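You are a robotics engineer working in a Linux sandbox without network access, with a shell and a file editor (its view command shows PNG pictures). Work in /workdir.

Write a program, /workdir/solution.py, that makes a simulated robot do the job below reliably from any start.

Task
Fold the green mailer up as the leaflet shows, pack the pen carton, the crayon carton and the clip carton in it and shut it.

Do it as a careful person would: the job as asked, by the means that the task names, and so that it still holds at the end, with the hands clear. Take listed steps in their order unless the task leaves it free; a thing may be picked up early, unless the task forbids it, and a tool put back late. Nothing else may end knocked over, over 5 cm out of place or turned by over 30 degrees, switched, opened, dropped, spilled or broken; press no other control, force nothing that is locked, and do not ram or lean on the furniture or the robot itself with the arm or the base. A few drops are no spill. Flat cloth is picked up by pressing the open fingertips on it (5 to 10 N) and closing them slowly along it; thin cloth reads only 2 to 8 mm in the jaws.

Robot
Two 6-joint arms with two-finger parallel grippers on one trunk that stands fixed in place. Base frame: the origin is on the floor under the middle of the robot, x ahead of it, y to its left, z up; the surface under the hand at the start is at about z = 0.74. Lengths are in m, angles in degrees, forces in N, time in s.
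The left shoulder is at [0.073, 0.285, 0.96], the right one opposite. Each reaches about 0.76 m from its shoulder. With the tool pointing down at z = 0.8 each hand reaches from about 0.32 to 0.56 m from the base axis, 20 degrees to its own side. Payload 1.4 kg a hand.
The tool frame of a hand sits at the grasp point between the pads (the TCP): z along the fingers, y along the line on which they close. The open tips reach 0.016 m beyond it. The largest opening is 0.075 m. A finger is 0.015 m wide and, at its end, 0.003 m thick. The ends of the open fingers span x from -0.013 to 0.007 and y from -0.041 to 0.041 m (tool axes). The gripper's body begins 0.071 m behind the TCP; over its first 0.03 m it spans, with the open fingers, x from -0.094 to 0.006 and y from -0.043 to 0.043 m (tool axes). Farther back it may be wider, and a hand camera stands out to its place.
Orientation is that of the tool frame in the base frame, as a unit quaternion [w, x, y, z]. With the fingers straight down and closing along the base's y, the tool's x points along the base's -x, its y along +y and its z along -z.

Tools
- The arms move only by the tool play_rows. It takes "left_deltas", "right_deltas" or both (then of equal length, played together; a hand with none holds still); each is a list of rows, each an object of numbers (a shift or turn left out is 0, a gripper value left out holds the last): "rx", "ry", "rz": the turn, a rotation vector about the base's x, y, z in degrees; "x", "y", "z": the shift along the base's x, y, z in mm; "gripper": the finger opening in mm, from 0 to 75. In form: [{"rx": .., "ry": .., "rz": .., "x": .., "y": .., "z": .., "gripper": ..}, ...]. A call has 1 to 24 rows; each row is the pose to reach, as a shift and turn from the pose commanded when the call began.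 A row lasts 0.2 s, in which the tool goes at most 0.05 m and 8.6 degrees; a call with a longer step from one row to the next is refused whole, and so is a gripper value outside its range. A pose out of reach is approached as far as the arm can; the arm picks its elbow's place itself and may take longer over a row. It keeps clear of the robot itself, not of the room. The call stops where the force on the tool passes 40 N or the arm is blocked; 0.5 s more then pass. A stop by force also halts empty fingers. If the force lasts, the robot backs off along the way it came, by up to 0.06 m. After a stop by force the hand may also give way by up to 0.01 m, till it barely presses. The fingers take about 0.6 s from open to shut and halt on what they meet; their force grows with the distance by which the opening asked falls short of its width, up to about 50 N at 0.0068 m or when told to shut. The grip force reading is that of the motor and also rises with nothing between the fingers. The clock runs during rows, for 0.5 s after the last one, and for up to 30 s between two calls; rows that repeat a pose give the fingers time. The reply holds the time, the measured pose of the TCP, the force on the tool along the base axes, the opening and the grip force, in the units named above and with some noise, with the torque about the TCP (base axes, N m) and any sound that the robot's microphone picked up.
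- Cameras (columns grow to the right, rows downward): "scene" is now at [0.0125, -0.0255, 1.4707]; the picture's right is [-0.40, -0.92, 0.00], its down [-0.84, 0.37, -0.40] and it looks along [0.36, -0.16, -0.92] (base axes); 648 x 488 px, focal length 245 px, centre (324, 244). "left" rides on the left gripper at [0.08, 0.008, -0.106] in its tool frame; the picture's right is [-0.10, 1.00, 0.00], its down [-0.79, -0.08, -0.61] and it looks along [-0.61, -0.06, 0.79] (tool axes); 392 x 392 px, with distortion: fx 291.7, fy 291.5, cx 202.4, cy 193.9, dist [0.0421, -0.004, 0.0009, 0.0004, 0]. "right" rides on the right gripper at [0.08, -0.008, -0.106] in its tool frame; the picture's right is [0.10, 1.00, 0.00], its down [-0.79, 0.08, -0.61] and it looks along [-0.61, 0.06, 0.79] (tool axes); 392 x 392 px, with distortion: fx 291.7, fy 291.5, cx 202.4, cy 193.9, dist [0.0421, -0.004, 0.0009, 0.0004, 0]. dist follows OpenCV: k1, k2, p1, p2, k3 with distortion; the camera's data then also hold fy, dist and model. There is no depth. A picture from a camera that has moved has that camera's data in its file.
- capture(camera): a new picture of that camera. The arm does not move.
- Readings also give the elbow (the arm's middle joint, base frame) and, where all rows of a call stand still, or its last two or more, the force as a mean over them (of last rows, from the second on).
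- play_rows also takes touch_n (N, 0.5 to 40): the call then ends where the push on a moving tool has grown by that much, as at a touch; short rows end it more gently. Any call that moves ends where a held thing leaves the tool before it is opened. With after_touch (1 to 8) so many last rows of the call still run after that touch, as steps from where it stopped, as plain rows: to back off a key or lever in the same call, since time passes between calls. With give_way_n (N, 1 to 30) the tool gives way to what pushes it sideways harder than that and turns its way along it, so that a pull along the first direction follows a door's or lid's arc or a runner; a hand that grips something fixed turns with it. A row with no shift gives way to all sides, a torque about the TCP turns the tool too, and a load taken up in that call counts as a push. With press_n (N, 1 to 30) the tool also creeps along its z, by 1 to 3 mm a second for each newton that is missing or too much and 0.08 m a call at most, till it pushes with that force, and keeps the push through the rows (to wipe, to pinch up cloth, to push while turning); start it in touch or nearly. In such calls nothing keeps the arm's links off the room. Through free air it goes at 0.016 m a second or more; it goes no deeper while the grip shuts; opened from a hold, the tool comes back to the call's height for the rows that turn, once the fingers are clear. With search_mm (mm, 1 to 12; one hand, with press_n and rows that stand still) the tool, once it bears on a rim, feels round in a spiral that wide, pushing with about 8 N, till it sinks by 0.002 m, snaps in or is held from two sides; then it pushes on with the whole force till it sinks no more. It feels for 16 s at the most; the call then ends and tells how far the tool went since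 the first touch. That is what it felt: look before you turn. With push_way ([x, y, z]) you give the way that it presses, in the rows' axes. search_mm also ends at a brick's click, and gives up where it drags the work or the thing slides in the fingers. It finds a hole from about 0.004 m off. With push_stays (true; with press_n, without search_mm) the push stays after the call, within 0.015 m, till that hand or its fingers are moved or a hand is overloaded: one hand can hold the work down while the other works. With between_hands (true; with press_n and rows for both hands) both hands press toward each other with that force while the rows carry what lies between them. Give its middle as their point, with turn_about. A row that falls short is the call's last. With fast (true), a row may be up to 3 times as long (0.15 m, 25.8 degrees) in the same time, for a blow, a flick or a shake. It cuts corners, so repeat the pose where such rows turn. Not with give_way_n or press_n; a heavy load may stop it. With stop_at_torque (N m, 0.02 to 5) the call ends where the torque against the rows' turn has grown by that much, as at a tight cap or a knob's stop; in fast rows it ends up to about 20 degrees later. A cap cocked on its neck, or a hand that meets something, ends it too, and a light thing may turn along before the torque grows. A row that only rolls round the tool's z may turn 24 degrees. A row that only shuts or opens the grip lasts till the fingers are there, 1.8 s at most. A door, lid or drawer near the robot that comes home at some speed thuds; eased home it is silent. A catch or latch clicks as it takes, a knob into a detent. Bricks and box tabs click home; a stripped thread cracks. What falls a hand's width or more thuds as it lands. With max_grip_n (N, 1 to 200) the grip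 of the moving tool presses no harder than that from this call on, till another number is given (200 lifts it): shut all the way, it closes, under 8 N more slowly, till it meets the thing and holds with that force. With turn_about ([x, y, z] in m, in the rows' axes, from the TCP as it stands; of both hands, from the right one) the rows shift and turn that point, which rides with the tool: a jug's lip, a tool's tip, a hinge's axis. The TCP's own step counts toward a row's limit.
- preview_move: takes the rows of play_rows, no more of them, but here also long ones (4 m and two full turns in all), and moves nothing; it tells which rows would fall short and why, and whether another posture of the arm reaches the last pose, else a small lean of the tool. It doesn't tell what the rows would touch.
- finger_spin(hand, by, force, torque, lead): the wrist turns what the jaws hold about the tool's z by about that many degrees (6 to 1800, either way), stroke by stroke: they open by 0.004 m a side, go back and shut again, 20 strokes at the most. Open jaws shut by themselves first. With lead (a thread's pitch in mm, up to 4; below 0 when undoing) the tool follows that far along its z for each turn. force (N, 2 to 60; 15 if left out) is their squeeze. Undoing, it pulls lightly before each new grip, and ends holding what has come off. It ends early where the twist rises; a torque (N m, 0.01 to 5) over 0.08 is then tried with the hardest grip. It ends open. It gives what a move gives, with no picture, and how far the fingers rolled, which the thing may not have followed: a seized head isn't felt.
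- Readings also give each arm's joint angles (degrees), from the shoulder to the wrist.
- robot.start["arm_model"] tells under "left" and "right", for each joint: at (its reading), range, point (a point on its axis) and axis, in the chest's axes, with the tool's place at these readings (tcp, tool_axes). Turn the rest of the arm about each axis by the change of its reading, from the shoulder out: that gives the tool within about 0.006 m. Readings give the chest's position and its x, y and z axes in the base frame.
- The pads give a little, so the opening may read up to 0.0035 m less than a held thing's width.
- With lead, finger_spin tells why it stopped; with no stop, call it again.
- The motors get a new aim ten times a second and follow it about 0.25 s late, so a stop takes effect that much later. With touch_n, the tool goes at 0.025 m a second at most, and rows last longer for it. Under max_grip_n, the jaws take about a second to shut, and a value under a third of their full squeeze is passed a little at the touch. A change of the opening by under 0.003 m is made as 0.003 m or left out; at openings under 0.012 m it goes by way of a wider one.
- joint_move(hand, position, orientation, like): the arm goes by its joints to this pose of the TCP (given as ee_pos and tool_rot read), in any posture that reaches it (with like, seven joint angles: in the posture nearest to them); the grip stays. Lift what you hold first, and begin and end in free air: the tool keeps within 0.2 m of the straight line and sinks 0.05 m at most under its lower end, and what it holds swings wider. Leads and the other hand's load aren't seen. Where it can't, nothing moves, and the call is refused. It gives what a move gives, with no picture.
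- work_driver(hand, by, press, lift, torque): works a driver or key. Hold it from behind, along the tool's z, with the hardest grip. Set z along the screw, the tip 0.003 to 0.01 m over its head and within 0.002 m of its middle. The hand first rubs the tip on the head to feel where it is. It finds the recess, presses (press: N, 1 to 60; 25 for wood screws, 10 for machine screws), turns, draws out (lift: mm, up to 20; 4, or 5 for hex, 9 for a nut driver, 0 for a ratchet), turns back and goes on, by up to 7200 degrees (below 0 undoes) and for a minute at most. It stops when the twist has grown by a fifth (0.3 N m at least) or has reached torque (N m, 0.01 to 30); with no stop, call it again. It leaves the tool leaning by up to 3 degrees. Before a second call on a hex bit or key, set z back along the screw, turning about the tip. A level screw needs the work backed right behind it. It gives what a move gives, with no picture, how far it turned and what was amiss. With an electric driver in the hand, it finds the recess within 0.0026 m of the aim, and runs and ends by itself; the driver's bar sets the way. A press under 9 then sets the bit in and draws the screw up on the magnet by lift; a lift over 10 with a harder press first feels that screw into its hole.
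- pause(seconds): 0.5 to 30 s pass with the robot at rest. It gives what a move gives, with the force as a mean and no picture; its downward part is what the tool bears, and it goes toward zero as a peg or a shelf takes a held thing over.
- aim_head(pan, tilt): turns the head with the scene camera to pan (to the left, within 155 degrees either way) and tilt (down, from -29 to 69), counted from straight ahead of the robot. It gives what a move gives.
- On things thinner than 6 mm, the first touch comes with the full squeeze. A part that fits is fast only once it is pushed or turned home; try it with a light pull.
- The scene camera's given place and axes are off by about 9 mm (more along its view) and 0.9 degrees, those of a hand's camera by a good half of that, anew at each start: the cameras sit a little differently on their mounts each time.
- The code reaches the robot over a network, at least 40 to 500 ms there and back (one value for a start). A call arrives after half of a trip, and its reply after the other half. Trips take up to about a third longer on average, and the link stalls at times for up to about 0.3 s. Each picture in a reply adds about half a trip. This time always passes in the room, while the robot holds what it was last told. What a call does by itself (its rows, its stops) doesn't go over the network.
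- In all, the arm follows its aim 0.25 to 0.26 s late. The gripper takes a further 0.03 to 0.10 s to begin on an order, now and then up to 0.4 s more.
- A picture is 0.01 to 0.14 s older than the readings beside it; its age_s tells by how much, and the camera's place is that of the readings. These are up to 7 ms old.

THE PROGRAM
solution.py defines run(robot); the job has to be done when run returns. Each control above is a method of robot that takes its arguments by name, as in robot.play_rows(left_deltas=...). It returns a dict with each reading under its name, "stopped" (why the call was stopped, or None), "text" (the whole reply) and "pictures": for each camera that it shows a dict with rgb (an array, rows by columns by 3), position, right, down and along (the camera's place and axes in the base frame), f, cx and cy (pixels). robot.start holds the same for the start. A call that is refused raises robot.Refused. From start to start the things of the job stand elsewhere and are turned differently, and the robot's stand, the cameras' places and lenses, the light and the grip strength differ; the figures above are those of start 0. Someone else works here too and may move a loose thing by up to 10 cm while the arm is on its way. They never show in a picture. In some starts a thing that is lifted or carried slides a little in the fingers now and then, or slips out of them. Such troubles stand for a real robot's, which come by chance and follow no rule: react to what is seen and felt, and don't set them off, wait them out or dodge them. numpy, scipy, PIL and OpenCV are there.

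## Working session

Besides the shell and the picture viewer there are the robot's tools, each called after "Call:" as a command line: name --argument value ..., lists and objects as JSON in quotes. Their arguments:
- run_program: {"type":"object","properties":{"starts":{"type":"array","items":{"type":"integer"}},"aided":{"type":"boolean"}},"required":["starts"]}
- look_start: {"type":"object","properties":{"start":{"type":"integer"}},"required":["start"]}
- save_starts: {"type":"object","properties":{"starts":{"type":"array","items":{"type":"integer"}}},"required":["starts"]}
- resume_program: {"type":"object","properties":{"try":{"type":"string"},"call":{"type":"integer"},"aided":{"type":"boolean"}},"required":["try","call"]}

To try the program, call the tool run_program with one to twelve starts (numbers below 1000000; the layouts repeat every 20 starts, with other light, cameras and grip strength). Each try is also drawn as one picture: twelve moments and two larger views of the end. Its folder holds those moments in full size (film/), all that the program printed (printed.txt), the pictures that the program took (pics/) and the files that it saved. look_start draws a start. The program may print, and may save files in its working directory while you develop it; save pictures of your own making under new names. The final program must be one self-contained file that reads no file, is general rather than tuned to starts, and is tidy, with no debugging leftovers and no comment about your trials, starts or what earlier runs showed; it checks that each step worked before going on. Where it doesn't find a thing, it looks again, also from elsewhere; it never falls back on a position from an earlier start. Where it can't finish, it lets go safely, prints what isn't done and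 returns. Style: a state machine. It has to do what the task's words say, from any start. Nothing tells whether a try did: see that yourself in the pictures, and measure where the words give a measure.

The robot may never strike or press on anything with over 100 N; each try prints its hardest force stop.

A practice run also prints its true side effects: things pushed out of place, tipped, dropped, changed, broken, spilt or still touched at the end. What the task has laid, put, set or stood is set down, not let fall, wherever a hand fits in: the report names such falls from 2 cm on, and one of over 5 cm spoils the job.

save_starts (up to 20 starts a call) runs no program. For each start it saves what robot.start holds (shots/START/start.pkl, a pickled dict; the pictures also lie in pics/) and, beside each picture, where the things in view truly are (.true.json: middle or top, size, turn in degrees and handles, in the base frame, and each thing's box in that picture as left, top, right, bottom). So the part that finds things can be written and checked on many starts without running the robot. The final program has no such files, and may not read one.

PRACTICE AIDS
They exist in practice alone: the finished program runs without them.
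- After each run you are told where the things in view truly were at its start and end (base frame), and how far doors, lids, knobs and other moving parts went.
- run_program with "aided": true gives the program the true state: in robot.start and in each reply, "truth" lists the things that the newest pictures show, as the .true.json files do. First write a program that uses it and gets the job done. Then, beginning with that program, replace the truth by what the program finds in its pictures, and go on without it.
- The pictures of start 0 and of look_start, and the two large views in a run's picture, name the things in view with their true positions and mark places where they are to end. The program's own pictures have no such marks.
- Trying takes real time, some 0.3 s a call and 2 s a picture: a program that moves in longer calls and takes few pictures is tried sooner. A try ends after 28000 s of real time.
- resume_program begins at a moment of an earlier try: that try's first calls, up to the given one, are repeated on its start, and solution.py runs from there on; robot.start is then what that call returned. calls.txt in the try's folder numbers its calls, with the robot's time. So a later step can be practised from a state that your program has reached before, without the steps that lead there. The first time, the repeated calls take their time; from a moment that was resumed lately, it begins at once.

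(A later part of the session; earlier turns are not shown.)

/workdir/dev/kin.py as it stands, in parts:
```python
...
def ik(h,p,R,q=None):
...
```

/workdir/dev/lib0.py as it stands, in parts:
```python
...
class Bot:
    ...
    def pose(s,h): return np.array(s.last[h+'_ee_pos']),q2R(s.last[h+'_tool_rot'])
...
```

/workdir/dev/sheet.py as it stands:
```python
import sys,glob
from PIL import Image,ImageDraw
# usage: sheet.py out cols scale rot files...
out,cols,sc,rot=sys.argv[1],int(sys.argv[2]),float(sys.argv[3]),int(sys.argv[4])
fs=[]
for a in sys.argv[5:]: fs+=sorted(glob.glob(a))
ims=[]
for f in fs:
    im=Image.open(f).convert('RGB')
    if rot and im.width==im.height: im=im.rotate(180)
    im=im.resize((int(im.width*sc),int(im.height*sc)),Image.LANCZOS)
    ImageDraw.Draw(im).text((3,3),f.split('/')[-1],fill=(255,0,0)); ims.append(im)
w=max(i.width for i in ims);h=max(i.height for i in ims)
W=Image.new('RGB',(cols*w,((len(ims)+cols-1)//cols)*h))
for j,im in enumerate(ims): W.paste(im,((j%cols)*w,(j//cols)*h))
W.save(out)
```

Call:
run_program --starts '[8]' --aided true

```text
start 8: the program ran to its end; ended at 110 s after 104 calls; force stops 0; side effects: none; picture: runs/005_start8/film.png
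truly, at the start (base frame, m): green mailer middle [0.373, -0.047, 0.741], turned -86.0 degrees; pen carton middle [0.566, 0.187, 0.748], turned -64.0 degrees; green mailer inside top [0.377, -0.047, 0.743], turned -86.0 degrees; crayon carton middle [0.404, 0.281, 0.748], turned -97.0 degrees; clip carton middle [0.422, -0.38, 0.749], turned -116.0 degrees; green mailer right front ear middle [0.291, -0.179, 0.741], turned to -0.0 degrees (shut 90.0, open 0.0); green mailer front wall middle [0.28, -0.054, 0.741], turned to 0.0 degrees (shut 90.0, open 0.0); green mailer right outer wall middle [0.383, -0.187, 0.741], turned to -0.0 degrees (shut 90.0, open 0.0); green mailer right wall top middle [0.386, -0.226, 0.741], turned to 0.0 degrees (shut 90.0, open 0.0); green mailer right inner wall middle [0.389, -0.265, 0.741], turned to 0.0 degrees (shut 90.0, open 0.0); green mailer right back ear middle [0.473, -0.165, 0.741], turned to 0.0 degrees (shut 90.0, open 0.0); green mailer back wall middle [0.466, -0.04, 0.741], turned to -0.0 degrees (shut 90.0, open 0.0); green mailer left front ear middle [0.272, 0.071, 0.741], turned to -0.0 degrees (shut 90.0, open 0.0); green mailer left outer wall middle [0.363, 0.093, 0.741], turned to -0.0 degrees (shut 90.0, open 0.0); green mailer right lid wing middle [0.565, -0.152, 0.741], turned to 0.0 degrees (shut 90.0, open 0.0); green mailer left back ear middle [0.455, 0.085, 0.741], turned to 0.0 degrees (shut 90.0, open 0.0)
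truly, at the end (base frame, m): green mailer middle [0.373, -0.047, 0.742], turned -86.0 degrees; pen carton middle [0.566, 0.187, 0.748], turned -64.0 degrees; green mailer inside top [0.377, -0.047, 0.743], turned -86.0 degrees; crayon carton middle [0.404, 0.281, 0.748], turned -97.0 degrees; clip carton middle [0.422, -0.38, 0.749], turned -116.0 degrees; green mailer left inner wall middle [0.357, 0.172, 0.742], turned to -0.0 degrees (shut 90.0, open 0.0); yellow t-shirt middle [0.528, 0.579, 0.772], its own corners (two of the hem, then the upper outer ends) [[0.449, 0.575, 0.741], [0.521, 0.583, 0.741], [0.577, 0.481, 0.741], [0.473, 0.656, 0.741]], the middle of its top edge [0.612, 0.557, 0.745], 21% lying open; green mailer right inner wall middle [0.389, -0.265, 0.742], turned to -0.0 degrees (shut 90.0, open 0.0); green mailer left wall top middle [0.36, 0.132, 0.742], turned to -0.0 degrees (shut 90.0, open 0.0); green mailer right wall top middle [0.386, -0.226, 0.742], turned to 0.7 degrees (shut 90.0, open 0.0); sealed card mailer middle [0.601, -0.463, 0.744], turned -94.0 degrees; green mailer left outer wall middle [0.363, 0.093, 0.742], turned to 0.0 degrees (shut 90.0, open 0.0); green mailer left front ear middle [0.272, 0.071, 0.742], turned to -0.0 degrees (shut 90.0, open 0.0); green mailer right front ear middle [0.291, -0.178, 0.742], turned to 0.0 degrees (shut 90.0, open 0.0); green mailer right outer wall middle [0.383, -0.187, 0.742], turned to -0.0 degrees (shut 90.0, open 0.0); green mailer left back ear middle [0.455, 0.085, 0.742], turned to -0.0 degrees (shut 90.0, open 0.0)
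truly, parts that move: green mailer right front ear turns from 90 (shut) to 0 (open) degrees: -0 at the start, -0 to -0 on the way, 0 at the end; green mailer front wall turns from 90 (shut) to 0 (open) degrees: 0 at the start, 0 to 0.1 on the way, 0.1 at the end; green mailer right outer wall turns from 90 (shut) to 0 (open) degrees: -0 at the start, -0.1 to -0 on the way, -0 at the end; green mailer right wall top turns from 90 (shut) to 0 (open) degrees: 0 at the start, 0 to 0.7 on the way, 0.7 at the end; green mailer right inner wall turns from 90 (shut) to 0 (open) degrees: 0 at the start, 0 to 0 on the way, -0 at the end; green mailer right back ear turns from 90 (shut) to 0 (open) degrees: 0 at the start, 0 to 0 on the way, -0 at the end; green mailer back wall turns from 90 (shut) to 0 (open) degrees: -0 at the start, -0.1 to -0 on the way, -0.1 at the end; green mailer left front ear turns from 90 (shut) to 0 (open) degrees: -0 at the start, -0 to -0 on the way, -0 at the end
.8704] [-1.0, -0.2, 0.4]
[0.48, -0.1, 0.86] [0.4346, -0.314, 0.8919] [0.4347, -0.3142, 0.892] [-1.4, 0.7, -0.9]
[0.48, -0.2, 0.86] [0.4359, -0.4129, 0.8847] [0.4358, -0.413, 0.8846] [1.4, -0.1, 0.2]
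[0.37, -0.1, 0.86] [0.328, -0.313, 0.8885] [0.3272, -0.3122, 0.8882] [0.3, -1.2, -0.9]
[0.37, -0.1, 0.86] [0.3265, -0.3121, 0.889] [0.3266, -0.3122, 0.889] [-1.7, 0.4, 0.4]
[0.37, -0.2, 0.86] [0.3274, -0.3388, 0.89] [0.3274, -0.3388, 0.89] [-1.3, 0.8, -0.4]
[0.37, -0.0, 0.86] [0.3273, -0.1406, 0.8907] [0.3273, -0.1406, 0.8906] [-0.3, -0.7, 1.1]
[0.3, -0.1, 0.84] [0.2599, -0.2413, 0.8698] [0.2599, -0.2413, 0.8698] [1.6, 0.0, -0.5]
[0.3, -0.1, 0.84] [0.2557, -0.2415, 0.8669] [0.2558, -0.2414, 0.8669] [-1.0, -1.2, 0.1]
[0.3, -0.1, 0.84] [0.2572, -0.2401, 0.8674] [0.2572, -0.2402, 0.8674] [0.6, 0.3, 1.1]
0 [(0, np.float64(-44.2)), (2, np.float64(-41.8)), (4, np.float64(-39.5)), (6, np.float64(-37.3)), (8, np.float64(-35.0)), (10, np.float64(-32.6)), (14, np.float64(-30.3)), (10, np.float64(-30.5)), (6, np.float64(-35.8)), (2, np.float64(-40.5)), (-2, np.float64(-44.4)), (-6, np.float64(-48.3))]
1 [(0, np.float64(-140.7)), (2, np.float64(-139.0)), (4, np.float64(-138.8)), (6, np.float64(-137.2)), (8, np.float64(-135.8)), (10, np.float64(-133.5)), (14, np.float64(-128.9)), (10, np.float64(-130.3)), (6, np.float64(-133.2)), (2, np.float64(-138.5)), (-2, np.float64(-142.9)), (-6, np.float64(-145.9))]
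2 [(0, np.float64(28.6)), (2, np.float64(29.5)), (4, np.float64(30.4)), (6, np.float64(30.8)), (8, np.float64(33.2)), (10, np.float64(35.2)), (14, np.float64(38.8)), (10, np.float64(38.2)), (6, np.float64(35.1)), (2, np.float64(32.6)), (-2, np.float64(29.1)), (-6, np.float64(25.8))]
0.77 [0.3327, -0.1927, 0.8001] [-0.9, -1.2, 1.4] None
0.765 [0.333, -0.192, 0.7958] [-0.3, -2.1, 1.2] None
0.76 [0.3336, -0.1917, 0.791] [-0.8, -1.2, 1.0] None
0.755 [0.3336, -0.1915, 0.7863] [-0.8, -0.9, 0.5] None
0.75 [0.3335, -0.1908, 0.7815] [1.3, -0.7, 1.0] None
0.745 [0.333, -0.1904, 0.7761] [0.6, 0.0, 0.8] None
0.74 [0.3328, -0.1904, 0.7717] [-0.5, -1.0, -0.4] None
0.73 [0.3328, -0.1902, 0.7612] [0.9, -0.1, 1.7] None
0.72 [0.3331, -0.1903, 0.7584] [-0.9, -1.8, 5.7] None
0.71 [0.3334, -0.1906, 0.7579] [-2.3, -0.9, 13.6] None
0.7 [0.3333, -0.1897, 0.7572] [-1.8, -2.3, 22.5] None
0.72 [0.3332, -0.1898, 0.7581] [1.7, -0.5, 8.5] None
0.74 [0.3295, -0.1891, 0.7644] [2.3, 0.0, -1.2] None
0.76 [0.3237, -0.1895, 0.7832] [-0.3, 0.0, -1.4] None
0.78 [0.3254, -0.1891, 0.8045] [0.5, -0.6, -1.2] None
```

```bash
cd /workdir; ls runs/005_start8; head -8 runs/005_start8/printed.txt; python3 -c "
import pickle
L=pickle.load(open('runs/005_start8/log.pkl','rb'))
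base=set(L[0][2].keys())
for tag,c,r in L[:40]:
    ex={k:v for k,v in r.items() if k not in base and 'allow' not in k}
    print(tag,ex,r['stopped'], r.get('right_joint angles'))
print(L[1][2].keys()); print(L[1][2]['pictures']['scene'].keys()); print(L[4][2]['truth'] if 'truth' in L[4][2] else None)
" | cut -c1-700
```

```text
calls.txt
film
film.png
log.pkl
pics
printed.txt
solution.py
[0.4, -0.05, 0.95] [0.3571, -0.2649, 0.979] [0.3567, -0.2646, 0.9796] [-3.0, -0.7, -1.2]
[0.45, -0.05, 0.92] [0.4076, -0.2614, 0.9502] [0.4078, -0.2614, 0.9502] [-1.8, 0.2, -1.0]
[0.35, -0.05, 0.86] [0.3102, -0.2611, 0.8893] [0.3098, -0.2611, 0.8893] [2.6, 0.0, 0.5]
[0.4, -0.18, 0.86] [0.358, -0.3923, 0.8906] [0.3582, -0.3924, 0.8906] [-3.1, 1.3, -0.8]
[0.4, -0.18, 0.82] [0.3582, -0.3919, 0.8473] [0.3581, -0.3919, 0.8472] [2.0, -0.6, 0.6]
[0.38, 0.02, 0.84] [0.3357, -0.1946, 0.8703] [0.3357, -0.1945, 0.8704] [-1.0, -0.2, 0.4]
[0.48, -0.1, 0.86] [0.4346, -0.314, 0.8919] [0.4347, -0.3142, 0.892] [-1.4, 0.7, -0.9]
[0.48, -0.2, 0.86] [0.4359, -0.4129, 0.8847] [0.4358, -0.413, 0.8846] [1.4, -0.1, 0.2]
start {} None [29.6, 13.5, 0.0, 95.5, 70.7, 89.6, 29.7]
scene {'taken': ''} None None
go {'right hand out of reach, approached as far as the arm can': 'row 4 (row 4: joint 4 at its end (1 is at the shoulder); short by 0.019 m and 2.0 degrees)'} None [5.5, 24.0, 0.0, 77.8, 87.0, 89.1, 5.1]
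pause {'left_mean force': [-1.62, -0.17, -0.6], 'right_mean force': [-2.2, -0.74, -1.11]} None [5.6, 24.0, 0.0, 77.7, 87.2, 89.1, 5.1]
cap {'taken': ''} None None
go {} None [5.3, 36.9, 0.0, 64.7, 87.4, 89.2, 5.0]
pause {'left_mean force': [-1.55, -0.47, -0.85], 'right_mean force': [-2.65, 0.05, -0.49]} None [5.3, 36.9, 0.0, 64.7, 87.4, 89.2, 5.0]
cap {'taken': ''} None None
go {} None [7.1, 13.8, 0.0, 111.3, 60.0, 89.2, 6.9]
pause {'left_mean force': [-1.35, -0.29, -0.96], 'right_mean force': [2.11, -0.37, 0.32]} None [7.1, 13.8, 0.0, 111.3, 60.1, 89.2, 6.9]
cap {'taken': ''} None None
go {} None [-14.3, 28.9, 0.0, 90.9, 68.9, 91.9, -14.0]
pause {'left_mean force': [-1.58, -0.33, -0.66], 'right_mean force': [-2.54, 0.69, -0.21]} None [-14.3, 28.9, 0.0, 90.9, 68.9, 91.9, -14.0]
cap {'taken': ''} None None
go {} None [-16.9, 12.4, 0.0, 121.6, 32.0, 86.1, -16.4]
pause {'left_mean force': [-1.37, -0.31, -0.69], 'right_mean force': [2.0, -0.36, -0.19]} None [-16.9, 12.4, 0.0, 121.6, 32.0, 86.1, -16.4]
cap {'taken': ''} None None
go {} None [20.9, 5.5, 0.0, 123.8, 35.7, 95.0, 20.1]
pause {'left_mean force': [-1.31, -0.26, -0.52], 'right_mean force': [-1.23, -1.02, -0.19]} None [20.9, 5.5, 0.0, 123.8, 35.7, 95.0, 20.1]
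cap {'taken': ''} None None
go {} None [-2.1, 20.0, 0.0, 100.5, 43.6, 89.7, -1.8]
pause {'left_mean force': [-1.11, -0.22, -0.82], 'right_mean force': [-2.21, 0.15, -0.55]} None [-2.1, 20.0, 0.0, 100.5, 43.6, 89.8, -1.8]
cap {'taken': ''} None None
go {} None [-19.6, 10.9, 0.0, 118.9, 17.1, 79.1, -16.3]
pause {'left_mean force': [-1.05, -0.17, -0.48], 'right_mean force': [1.28, -0.08, -0.43]} None [-19.6, 10.9, 0.0, 118.9, 17.1, 79.1, -16.2]
cap {'taken': ''} None None
go {} None [-3.2, 0.6, 0.0, 124.2, 48.0, 76.1, -61.8]
pause {'left_mean force': [-0.71, -0.35, -0.49], 'right_mean force': [0.43, -0.03, -0.49]} None [-3.1, 0.5, 0.0, 124.2, 48.2, 76.1, -61.8]
cap {'taken': ''} None None
go {} None [-3.1, 4.2, 0.0, 120.1, 61.8, 75.5, -113.8]
pause {'left_mean force': [-1.11, -0.12, -0.53], 'right_mean force': [-1.25, 0.18, -0.56]} None [-3.2, 4.2, 0.0, 120.1, 61.8, 75.5, -113.8]
cap {'taken': ''} None None
go {'right hand out of reach, approached as far as the arm can': 'row 2 (row 2: joint 6 at its end (1 is at the shoulder); short by 0.023 m and 6.0 degrees)'} None [-11.7, 6.5, 0.0, 117.6, 64.6, 71.4, -117.6]
pause {'left_mean force': [-0.9, -0.31, -0.17], 'right_mean force': [-1.1, 0.88, 0.04]} None [-11.7, 6.6, 0.0, 117.6, 64.6, 71.4, -117.6]
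cap {'taken': ''} None None
go {} None [23.4, 12.6, 0.0, 111.2, 51.6, 88.5, 54.7]
pause {'left_mean force': [-0.96, -0.29, -0.4], 'right_mean force': [-0.28, -0.21, 0.11]} None [23.4, 12.6, 0.0, 111.1, 51.6, 88.5, 54.6]
cap {'taken': ''} None None
go {} None [-3.2, 1.0, 0.0, 133.5, 46.2, 60.9, -17.2]
pause {'left_mean force': [-0.87, 0.0, -0.29], 'right_mean force': [0.79, 0.41, 0.16]} None [-3.2, 1.0, 0.0, 133.5, 46.2, 60.9, -17.1]
dict_keys(['stopped', 'text', 'taken', 'truth', 'pictures'])
dict_keys(['position', 'right', 'down', 'along', 'f', 'cx', 'cy', 'age_s', 'rgb'])
[{'name': 'green mailer', 'centre': [0.373, -0.047, 0.741], 'size': [0.206, 0.113, 0.003], 'yaw': -86.0, 'tilt': 0, 'foot_top_z': [0.74, 0.743]}, {'name': 'pen carton', 'centre': [0.566, 0.187, 0.748], 'size': [0.15, 0.045, 0.016], 'yaw': -64.0, 'tilt': 0, 'foot_top_z': [0.74, 0.756]}, {'name': 'green mailer inside', 'top': [0.377, -0.047, 0.743], 'size': [0.162, 0.086], 'yaw': -86.0}, {'name': 'crayon carton', 'centre': [0.404, 0.281, 0.748], 'size': [0.095, 0.052, 0.016], 'yaw': -97.0, 'tilt': 0, 'foot_top_z': [0.74, 0.756]}, {'name': 'clip carton', 'centre': [0.422, -0.38, 0.749], 'size': [0.062, 0.04, 0.018], 'yaw': -116.0, 'tilt': 0, 'foot_top_z': [0.74, 0.758]}, {'name': 'green mailer 
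```

```bash
cd /workdir; cat > dev/t.py <<'EOF'
import json,glob,numpy as np
from scipy.optimize import least_squares
np.set_printoptions(precision=2,suppress=True,linewidth=150)
obs=[];names={}
init=[]
for i in range(20):
    T={}
    for f in glob.glob(f'shots/{i}/pics/*.true.json'):
        for t in json.load(open(f))['things']: T[t['name']]=t
    m=T['green mailer'];init+=[m['centre'][0],m['centre'][1],np.radians(m['yaw']+90)]
    for n,t in T.items():
        if not n.startswith('green mailer'):continue
        for k in('centre','pivot','handles','top'):
            if k in t:
                p=t[k][0] if k=='handles' else t[k]
                key=(n[13:],k); names.setdefault(key,len(names)); obs.append((i,names[key],p[0],p[1]))
obs=np.array(obs);I=obs[:,0].astype(int);K=obs[:,1].astype(int)
def res(x):
    P=x[:60].reshape(20,3);Q=x[60:].reshape(-1,2)
    c,s=np.cos(P[I,2]),np.sin(P[I,2])
    return np.r_[P[I,0]+c*Q[K,0]-s*Q[K,1]-obs[:,2],P[I,1]+s*Q[K,0]+c*Q[K,1]-obs[:,3],Q[names[('','centre')]]*100,100*(Q[names[('left inner wall','centre')],0]-Q[names[('right inner wall','centre')],0])]
r=least_squares(res,np.r_[init,np.zeros(2*len(names))])
Q=r.x[60:].reshape(-1,2)
for k in sorted(names): print(k,Q[names[k]]*1000,(K==names[k]).sum())
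np.save('dev/true_poses.npy',r.x[:60].reshape(20,3)); print(np.abs(r.fun).max())
print(np.c_[r.x[:60].reshape(20,3)[:,:2]*1000,np.degrees(r.x[2:60:3])])
EOF
python3 dev/t.py
```

```text
('', 'centre') [ 0. -0.] 20
('back wall', 'centre') [93.04 -0.12] 14
('back wall', 'pivot') [56.42 -0.08] 14
('front wall', 'centre') [-92.84  -0.09] 17
('front wall', 'pivot') [-56.41  -0.12] 17
('inside', 'top') [ 3.98 -0.18] 20
('left back ear', 'centre') [ 91.51 125.15] 16
('left back ear', 'handles') [ 87.78 144.24] 16
('left back ear', 'pivot') [93.72 99.73] 16
('left front ear', 'centre') [-91.61 125.03] 16
('left front ear', 'handles') [-87.82 144.3 ] 16
('left front ear', 'pivot') [-93.74  99.91] 16
('left inner wall', 'centre') [  0.02 218.85] 16
('left inner wall', 'handles') [  0.07 247.29] 16
('left inner wall', 'pivot') [ -0.02 183.  ] 16
('left lid wing', 'centre') [184.02 118.74] 2
('left lid wing', 'handles') [194.18 147.95] 2
('left lid wing', 'pivot') [182.46  92.1 ] 2
('left outer wall', 'centre') [ -0.06 139.94] 20
('left outer wall', 'pivot') [ -0.12 103.26] 20
('left wall top', 'centre') [  0.02 179.64] 17
('left wall top', 'pivot') [ -0.1  176.25] 17
('lid', 'centre') [184.36   0.08] 3
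('lid', 'pivot') [129.44   0.01] 3
('right back ear', 'centre') [  91.57 -125.29] 19
('right back ear', 'handles') [  87.65 -144.59] 19
('right back ear', 'pivot') [  93.66 -100.03] 19
('right front ear', 'centre') [ -91.65 -125.25] 16
('right front ear', 'handles') [ -87.73 -144.41] 16
('right front ear', 'pivot') [-93.82 -99.96] 16
('right inner wall', 'centre') [   0.02 -219.27] 16
('right inner wall', 'handles') [  -0.01 -247.57] 16
('right inner wall', 'pivot') [   0.   -183.19] 16
('right lid wing', 'centre') [ 184.05 -119.17] 6
('right lid wing', 'handles') [ 194.59 -147.95] 6
('right lid wing', 'pivot') [182.85 -92.04] 6
('right outer wall', 'centre') [  -0.11 -140.14] 20
('right outer wall', 'pivot') [  -0.04 -103.47] 20
('right wall top', 'centre') [   0.04 -179.93] 20
('right wall top', 'pivot') [  -0.01 -176.5 ] 20
0.0006384737773625915
[[ 251.42 -134.86   12.27]
 [ 279.73 -106.73    1.47]
 [ 310.57   58.24    9.53]
 [ 359.12    6.02    3.21]
 [ 368.04   64.07    5.41]
 [ 350.77  -99.37   -0.93]
 [ 313.94  -77.43  -19.24]
 [ 342.73  -57.87    1.87]
 [ 372.91  -46.84    4.2 ]
 [ 443.28 -154.62   -5.55]
 [ 284.07  -33.29    2.2 ]
 [ 285.07  -30.32   -2.52]
 [ 338.77  -76.21   -7.69]
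 [ 344.44    9.75    0.08]
 [ 296.64  -85.81  -15.66]
 [ 337.8   -33.75    7.41]
 [ 273.5    11.7   -17.96]
 [ 392.77  -77.59    0.3 ]
 [ 390.35  -94.81   -5.56]
 [ 270.75  -72.36   -5.57]]
```

```bash
cd /workdir; cat > dev/geo.py <<'EOF'
import json,numpy as np,cv2
from scipy.spatial.transform import Rotation as Rot
def loadcam(f):
    c=json.load(open(f.replace('.png','.json')))
    c={k:(np.array(v) if isinstance(v,list) else v) for k,v in c.items()}
    c['rgb']=cv2.imread(f)[:,:,::-1].copy(); return c
def camRt(c):
    R=np.c_[c['right'],c['down'],c['along']];u,s,v=np.linalg.svd(R);return u@v,np.array(c['position'],float)
def proj(c,P,R=None,t=None):
    if R is None: R,t=camRt(c)
    X=(np.asarray(P,float)-t)@R
    z=np.maximum(X[...,2],1e-3)
    x=X[...,0]/z;y=X[...,1]/z
    if 'dist' in c:
        k1,k2,p1,p2,k3=c['dist'];r2=np.minimum(x*x+y*y,3);k=1+k1*r2+k2*r2*r2
        x,y=x*k+2*p1*x*y+p2*(r2+2*x*x),y*k+p1*(r2+2*y*y)+2*p2*x*y
    return np.stack([c['f']*x+c['cx'],c.get('fy',c['f'])*y+c['cy']],-1)
def m2w(pose,P):
    c,s=np.cos(pose[2]),np.sin(pose[2]);P=np.asarray(P,float)
    return np.stack([pose[0]+c*P[...,0]-s*P[...,1],pose[1]+s*P[...,0]+c*P[...,1],P[...,2]+0.74],-1)
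EOF
cat > dev/t.py <<'EOF'
import sys;sys.path.insert(0,'dev')
from geo import *
TP=np.load('dev/true_poses.npy')
def ortho(f,st,sc=2):
    c=loadcam(f)
    U,V=np.meshgrid(np.arange(320*sc,-150*sc,-1)/sc,np.arange(280*sc,-280*sc,-1)/sc,indexing='ij')
    uv=proj(c,m2w(TP[st],np.stack([U/1000,V/1000,0*U+0.003],-1))).astype(np.float32)
    return cv2.remap(c['rgb'],uv[...,0]-.5,uv[...,1]-.5,cv2.INTER_CUBIC)
a=ortho('runs/003_start8/pics/027_right.png',8);b=ortho('runs/003_start8/pics/002_scene.png',8)
cv2.imwrite('v/a.png',np.hstack([a,b])[:,:,::-1])
EOF
python3 dev/t.py
```

```text
(no output)
```

View /workdir/v/a.png

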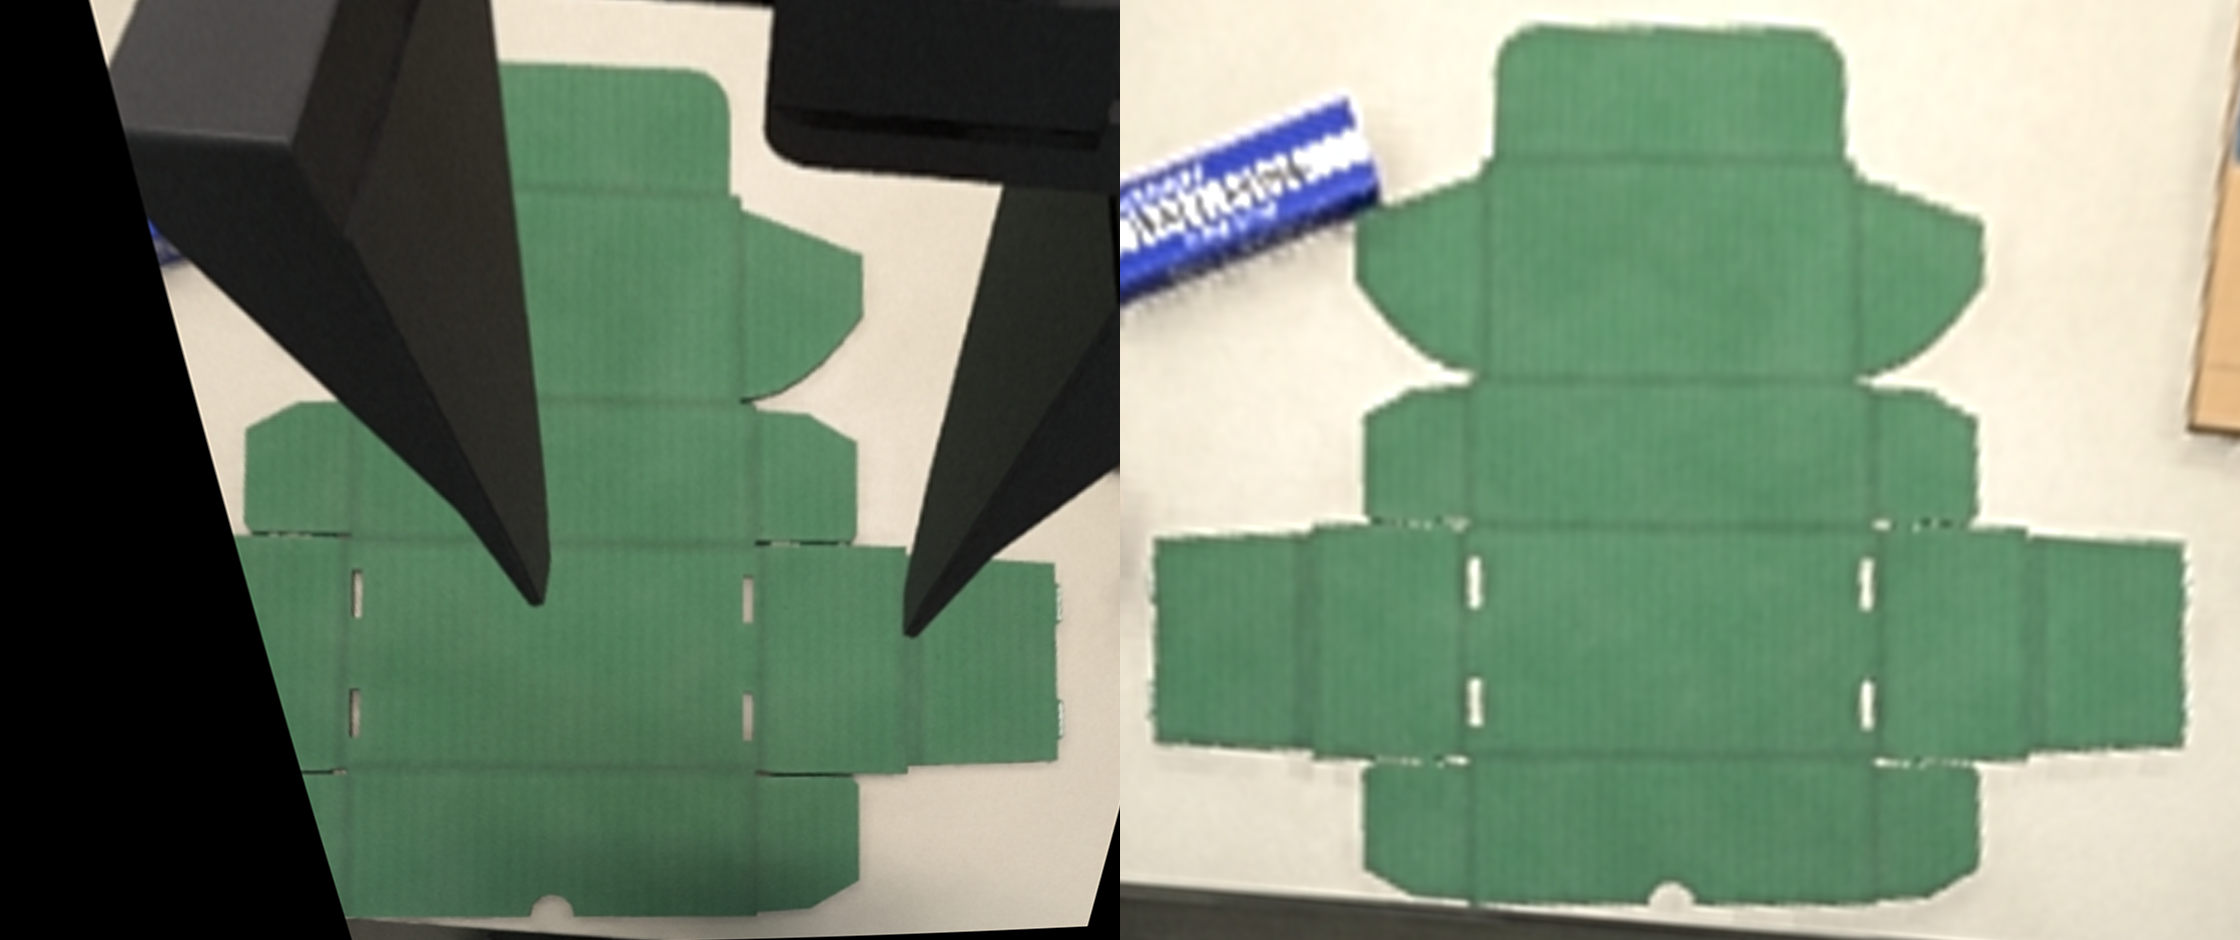

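```bash
cd /workdir
cat > dev/lib1.py <<'EOF'
import numpy as np, pickle
from scipy.spatial.transform import Rotation as Rot
np.set_printoptions(precision=1,suppress=True,linewidth=170)
def q2R(q): return Rot.from_quat([q[1],q[2],q[3],q[0]]).as_matrix()
def R2q(R):
    x,y,z,w=Rot.from_matrix(R).as_quat(); return [float(w),float(x),float(y),float(z)]
def rv(*v): return Rot.from_rotvec(np.radians(v)).as_matrix()
DOWN=np.diag([-1.,1.,-1.])
TIP=np.array([0.0,0,0.016])
def ori(yaw=0,fwd=0,left=0):
    "fingers lean: fwd>0 tip points to +u, left>0 tip points to +v"
    return rv(left,-fwd,0)@rv(0,0,yaw)@DOWN
HANDS=('left','right')
class Short(Exception): pass
class Bot:
    def __init__(s,robot):
        s.r=robot; s.last=robot.start; s.log=[]
        s.cmd={h:s.read(h) for h in HANDS}
        s.q={h:np.radians(np.delete(s.last[h+'_joint angles'],2)) for h in HANDS}
        s.M=(np.array([0,0,0.74]),np.eye(3)); s.truth={}; s.grip={h:75 for h in HANDS}
    def read(s,h): return np.array(s.last[h+'_ee_pos']),q2R(s.last[h+'_tool_rot'])
    def set_truth(s,tr):
        s.truth={t['name'].replace('green mailer ','').replace('green mailer','base'):t for t in tr}
    def frame_from_truth(s):
        t=s.truth['base']; s.M=(np.array(t['centre'][:2]+[0.74]),rv(0,0,t['yaw']+90))
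    def W(s,p,R):
        "tip at p (mm, mailer frame), orientation R in mailer frame -> TCP pose"
        Rw=s.M[1]@R; return s.M[0]+s.M[1]@np.array(p,float)/1000-Rw@TIP,Rw
    def tip(s,h):
        p,R=s.read(h); return s.M[1].T@(p+R@TIP-s.M[0])*1000
    def force(s,h): return s.M[1].T@np.array(s.last[h+'_ft_force'])
    def path(s,speed=0.15,turn=35,**tg):
        "tg: hand -> list of (p,R[,grip]) TCP waypoints, equal length"
        opts={k:tg.pop(k) for k in list(tg) if k not in HANDS}
        cur={h:s.cmd[h]+(s.grip[h],) for h in tg}; rows={h:[] for h in tg}
        K=len(next(iter(tg.values())))
        for k in range(K):
            n=1
            for h in tg:
                w=tg[h][k];p0,R0,g0=cur[h]
                n=max(n,np.linalg.norm(w[0]-p0)/(speed*0.2),np.degrees(Rot.from_matrix(w[1]@R0.T).magnitude())/(turn*0.2))
            n=int(np.ceil(n))
            for h in tg:
                w=tg[h][k];p0,R0,g0=cur[h];g=w[2] if len(w)>2 else g0
                om=Rot.from_matrix(w[1]@R0.T).as_rotvec()
                ts=[(i+1)/n for i in range(n)]
                if k==K-1 and n>2: ts=ts[:-1]+[1-0.4/n,1-0.1/n,1]
                for t in ts:
                    R=Rot.from_rotvec(om*t).as_matrix()@R0
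                    tp=(p0+R0@TIP)*(1-t)+(w[0]+w[1]@TIP)*t
                    rows[h].append((tp-R@TIP,R,g))
                cur[h]=(w[0],w[1],g)
        for h in tg:
            q=s.q[h]
            for i,(p,R,g) in enumerate(rows[h]):
                q,e=ik(h,p,R,q)
                if e>5e-4: raise Short(f'{h} row {i}/{len(rows[h])} ik {np.degrees(q)} e={e:.4f}')
        N=len(next(iter(rows.values())))
        per=int(np.ceil(N/np.ceil(N/24)))
        for a in range(0,N,per):
            kw={}
            for h in tg:
                pc,Rc=s.cmd[h];out=[]
                for p,R,g in rows[h][a:a+per]:
                    d=(p-pc)*1000; r=np.degrees(Rot.from_matrix(R@Rc.T).as_rotvec())
                    out.append({k:float(v) for k,v in dict(x=d[0],y=d[1],z=d[2],rx=r[0],ry=r[1],rz=r[2],gripper=g).items()})
                kw[h+'_deltas']=out; s.cmd[h]=(p,R); s.grip[h]=g
            s.last=s.r.play_rows(**kw,**opts)
            for h in HANDS: s.q[h]=np.radians(np.delete(s.last[h+'_joint angles'],2))
            odd={k:v for k,v in s.last.items() if k not in s.r.start and 'allow' not in k and 'mean' not in k and k!='truth'}
            if odd or s.last['stopped']: print('  !!',odd,s.last['stopped'])
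            if s.last['stopped'] or any('hand' in k for k in odd):
                for h in tg: s.cmd[h]=s.read(h)
                break
        return s.last
    def go(s,speed=0.15,turn=35,**tg):
        "waypoints in the mailer frame: (tip mm, R[, grip])"
        for h in HANDS:
            if h in tg:
                w=tg[h] if isinstance(tg[h],list) else [tg[h]]
                tg[h]=[s.W(a[0],a[1])+tuple(a[2:]) for a in w]
        return s.path(speed,turn,**tg)
    def see(s,tag='',cams=('scene',)):
        tr={}
        for c in cams:
            r=s.r.capture(camera=c)
            s.log.append((tag,c,r['pictures'][c],r.get('truth'),dict(s.last,pictures=None),dict(s.cmd)))
            for t in r.get('truth',[]): tr[t['name']]=t
        s.set_truth(tr.values())
        ab=lambda n:''.join(w[0] for w in n.split()) if n!='lid' else 'lid'
        b=s.truth.get('base')
        print(tag,'|',' '.join(f"{ab(n)}={t['now']:.0f}" for n,t in sorted(s.truth.items()) if 'now' in t and abs(t['now'])>1.5),'| base',(s.M[1].T@(np.array(b['centre'])-s.M[0])*1000,b['yaw'],b['tilt']) if b else None,
          '| L',s.tip('left'),s.force('left'),'R',s.tip('right'),s.force('right'))
    def save(s): pickle.dump(s.log,open('log.pkl','wb'))
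def run(robot):
    b=Bot(robot)
    try: job(b)
    except Short as e: print('SHORT',e)
    b.save()
EOF
cat > dev/e2.py <<'EOF'
def job(b):
    b.set_truth(b.r.start['truth']); b.frame_from_truth()
    L=ori(0,0,-20); R=ori(0,0,30)
    b.go(left=((0,60,120),L,0),right=((92,-175,120),R,0))
    b.go(left=((0,60,10),L),right=((92,-165,10),R))
    b.go(left=((0,60,-10),L),right=((92,-165,-3),R),speed=0.04)
    b.see('down',('scene','right'))
    b.go(right=((92,-140,-3),R),speed=0.03)
    b.see('push',('scene','right'))
    b.go(right=((92,-137,12),R),speed=0.03)
    b.see('lift',('scene','right'))
    for a,r in ((45,38),(70,36),(90,36),(120,36),(150,36)):
        arc=[((92,-100-r*np.cos(np.radians(t)),3+r*np.sin(np.radians(t))),R) for t in np.arange(30,a+1,5)]
        b.go(right=arc,speed=0.05)
        b.see(f'at {a}',('scene','right') if a==90 else ('scene',))
        b.go(right=arc[::-1]+[((92,-150,8),R)],speed=0.05)
        b.see(f'rel {a}')
    b.r.pause(seconds=20); b.see('wait')
EOF
cat dev/kin.py dev/lib1.py dev/e2.py > solution.py
```

```text
(no output)
```

Call:
run_program --starts '[8]' --aided true

```text
start 8: the program ran to its end; ended at 80 s after 36 calls; force stops 0; side effects: pen mailer is still touched; picture: runs/006_start8/film.png
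truly, at the start (base frame, m): green mailer middle [0.373, -0.047, 0.741], turned -86.0 degrees; pen carton middle [0.566, 0.187, 0.748], turned -64.0 degrees; green mailer inside top [0.377, -0.047, 0.743], turned -86.0 degrees; crayon carton middle [0.404, 0.281, 0.748], turned -97.0 degrees; clip carton middle [0.422, -0.38, 0.749], turned -116.0 degrees; green mailer right front ear middle [0.291, -0.179, 0.741], turned to -0.0 degrees (shut 90.0, open 0.0); green mailer front wall middle [0.28, -0.054, 0.741], turned to 0.0 degrees (shut 90.0, open 0.0); green mailer right outer wall middle [0.383, -0.187, 0.741], turned to -0.0 degrees (shut 90.0, open 0.0); green mailer right wall top middle [0.386, -0.226, 0.741], turned to 0.0 degrees (shut 90.0, open 0.0); green mailer right inner wall middle [0.389, -0.265, 0.741], turned to 0.0 degrees (shut 90.0, open 0.0); green mailer right back ear middle [0.473, -0.165, 0.741], turned to 0.0 degrees (shut 90.0, open 0.0); green mailer back wall middle [0.466, -0.04, 0.741], turned to -0.0 degrees (shut 90.0, open 0.0); green mailer left front ear middle [0.272, 0.071, 0.741], turned to -0.0 degrees (shut 90.0, open 0.0); green mailer left outer wall middle [0.363, 0.093, 0.741], turned to -0.0 degrees (shut 90.0, open 0.0); green mailer right lid wing middle [0.565, -0.152, 0.741], turned to 0.0 degrees (shut 90.0, open 0.0); green mailer left back ear middle [0.455, 0.085, 0.741], turned to 0.0 degrees (shut 90.0, open 0.0)
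truly, at the end (base frame, m): green mailer middle [0.374, -0.048, 0.741], turned -85.0 degrees; pen carton middle [0.566, 0.187, 0.748], turned -64.0 degrees; green mailer inside top [0.378, -0.047, 0.743], turned -85.0 degrees; crayon carton middle [0.404, 0.281, 0.748], turned -97.0 degrees; clip carton middle [0.422, -0.38, 0.749], turned -116.0 degrees; green mailer right back ear middle [0.476, -0.165, 0.742], turned to 0.0 degrees (shut 90.0, open 0.0); green mailer left outer wall middle [0.362, 0.092, 0.742], turned to 0.0 degrees (shut 90.0, open 0.0); green mailer right outer wall middle [0.385, -0.187, 0.742], turned to 0.0 degrees (shut 90.0, open 0.0); green mailer right wall top middle [0.389, -0.227, 0.742], turned to -0.0 degrees (shut 90.0, open 0.0); green mailer left back ear middle [0.455, 0.085, 0.742], turned to 0.0 degrees (shut 90.0, open 0.0); green mailer left wall top middle [0.359, 0.132, 0.742], turned to -0.0 degrees (shut 90.0, open 0.0); green mailer right lid wing middle [0.567, -0.151, 0.742], turned to -0.0 degrees (shut 90.0, open 0.0); green mailer right inner wall middle [0.392, -0.266, 0.742], turned to -0.0 degrees (shut 90.0, open 0.0); green mailer back wall middle [0.467, -0.04, 0.741], turned to 0.0 degrees (shut 90.0, open 0.0); green mailer left front ear middle [0.272, 0.069, 0.742], turned to 0.0 degrees (shut 90.0, open 0.0); green mailer front wall middle [0.281, -0.055, 0.742], turned to 0.1 degrees (shut 90.0, open 0.0)
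truly, parts that move: green mailer right front ear turns from 90 (shut) to 0 (open) degrees: -0 at the start, -0 to -0 on the way, -0 at the end; green mailer front wall turns from 90 (shut) to 0 (open) degrees: 0 at the start, 0 to 0.1 on the way, 0.1 at the end; green mailer right outer wall turns from 90 (shut) to 0 (open) degrees: -0 at the start, -0 to -0 on the way, 0 at the end; green mailer right wall top turns from 90 (shut) to 0 (open) degrees: 0 at the start, 0 to 0 on the way, -0 at the end; green mailer right inner wall turns from 90 (shut) to 0 (open) degrees: 0 at the start, 0 to 0 on the way, -0 at the end; green mailer right back ear turns from 90 (shut) to 0 (open) degrees: 0 at the start, 0 to 0 on the way, 0 at the end; green mailer back wall turns from 90 (shut) to 0 (open) degrees: -0 at the start, -0 to -0 on the way, 0 at the end; green mailer left front ear turns from 90 (shut) to 0 (open) degrees: -0 at the start, -0 to -0 on the way, 0 at the end
down |  | base (array([0., 0., 1.]), -86.0, 0) | L [ 3.8 59.9  7. ] [-2.4  2.7  8.6] R [  96.6 -168.2    2.8] [ 1.5 -0.7  2.8]
push |  | base (array([0., 0., 1.]), -86.0, 0) | L [ 3.8 59.9  7. ] [-1.3  4.1  7.7] R [  97.6 -158.6    2.9] [ 2.3 -4.9  4.6]
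lift |  | base (array([ 1. , -0.1,  1. ]), -85.0, 0) | L [ 3.8 60.   7. ] [-1.7  3.6  7.7] R [  93.  -150.     4.2] [ 1.8 -2.6 -0.7]
at 45 |  | base (array([ 1. , -0.1,  1. ]), -85.0, 0) | L [ 3.9 59.8  7. ] [-1.6  3.6  7.9] R [  88.5 -130.8   21.2] [-0.2 -0.1 -0.5]
rel 45 |  | base (array([ 1. , -0.1,  1. ]), -85.0, 0) | L [ 3.9 59.8  7. ] [-1.7  2.5  7.7] R [  91.2 -150.5   11.3] [-3.6  1.2  1.1]
at 70 |  | base (array([ 1. , -0.1,  1. ]), -85.0, 0) | L [ 3.8 59.7  7. ] [-1.5  3.1  7.2] R [  89.7 -115.1   28.2] [ 2.8  0.9 -0.8]
rel 70 |  | base (array([ 1. , -0.1,  1. ]), -85.0, 0) | L [ 3.8 59.7  7. ] [-1.6  4.1  7.8] R [  92.5 -149.1   10.7] [-2.5  0.1  0.2]
at 90 |  | base (array([ 1. , -0.1,  1. ]), -85.0, 0) | L [ 3.9 59.6  7. ] [-1.9  3.4  8.7] R [  87.5 -103.8   30.3] [ 1.8  0.2 -1.1]
rel 90 |  | base (array([ 1. , -0.1,  1. ]), -85.0, 0) | L [ 3.9 59.6  7.1] [-1.8  3.   8. ] R [  91.4 -149.    12.5] [-3.2  0.7  0.9]
at 120 |  | base (array([ 1. , -0.1,  1. ]), -85.0, 0) | L [ 3.9 59.4  7.1] [-1.   2.6  8.2] R [ 90.8 -84.7  31.5] [ 1.3 -0.2 -0.9]
rel 120 |  | base (array([ 1. , -0.1,  1. ]), -85.0, 0) | L [ 3.9 59.4  7.1] [-1.   3.5  7.7] R [  92.  -150.1   12.7] [-2.6  0.8  0.8]
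at 150 |  | base (array([ 1. , -0.1,  1. ]), -85.0, 0) | L [ 4.  59.3  7.1] [-1.1  1.9  8.7] R [ 93.6 -70.6  25.6] [-2.2 -0.8  0.1]
rel 150 |  | base (array([ 1. , -0.1,  1. ]), -85.0, 0) | L [ 4.  59.2  7.1] [-0.9  3.4  8.8] R [  91.3 -149.6   12.3] [-1.4 -0.3  0.8]
wait |  | base (array([ 0.9, -1.1,  1. ]), -85.0, 0) | L [ 4.  59.2  7.1] [-0.9  3.4  8.8] R [  91.3 -149.6   12.3] [-1.4 -0.3  0.8]
```

```bash
cd /workdir; python3 dev/sheet.py v/a.png 4 1.25 1 $(ls runs/006_start8/pics/*right.png | tail -n +2); python3 -c "
from PIL import Image
import glob
fs=sorted(glob.glob('runs/006_start8/pics/*scene.png'))[1:4]
W=Image.new('RGB',(1960,490+560)); W.paste(Image.open('v/a.png'),(0,0))
for j,f in enumerate(fs): W.paste(Image.open(f).crop((230,130,450,316)).resize((650,560),Image.LANCZOS),(j*650,490))
W.save('v/a.png')"
```

```text
(no output)
```

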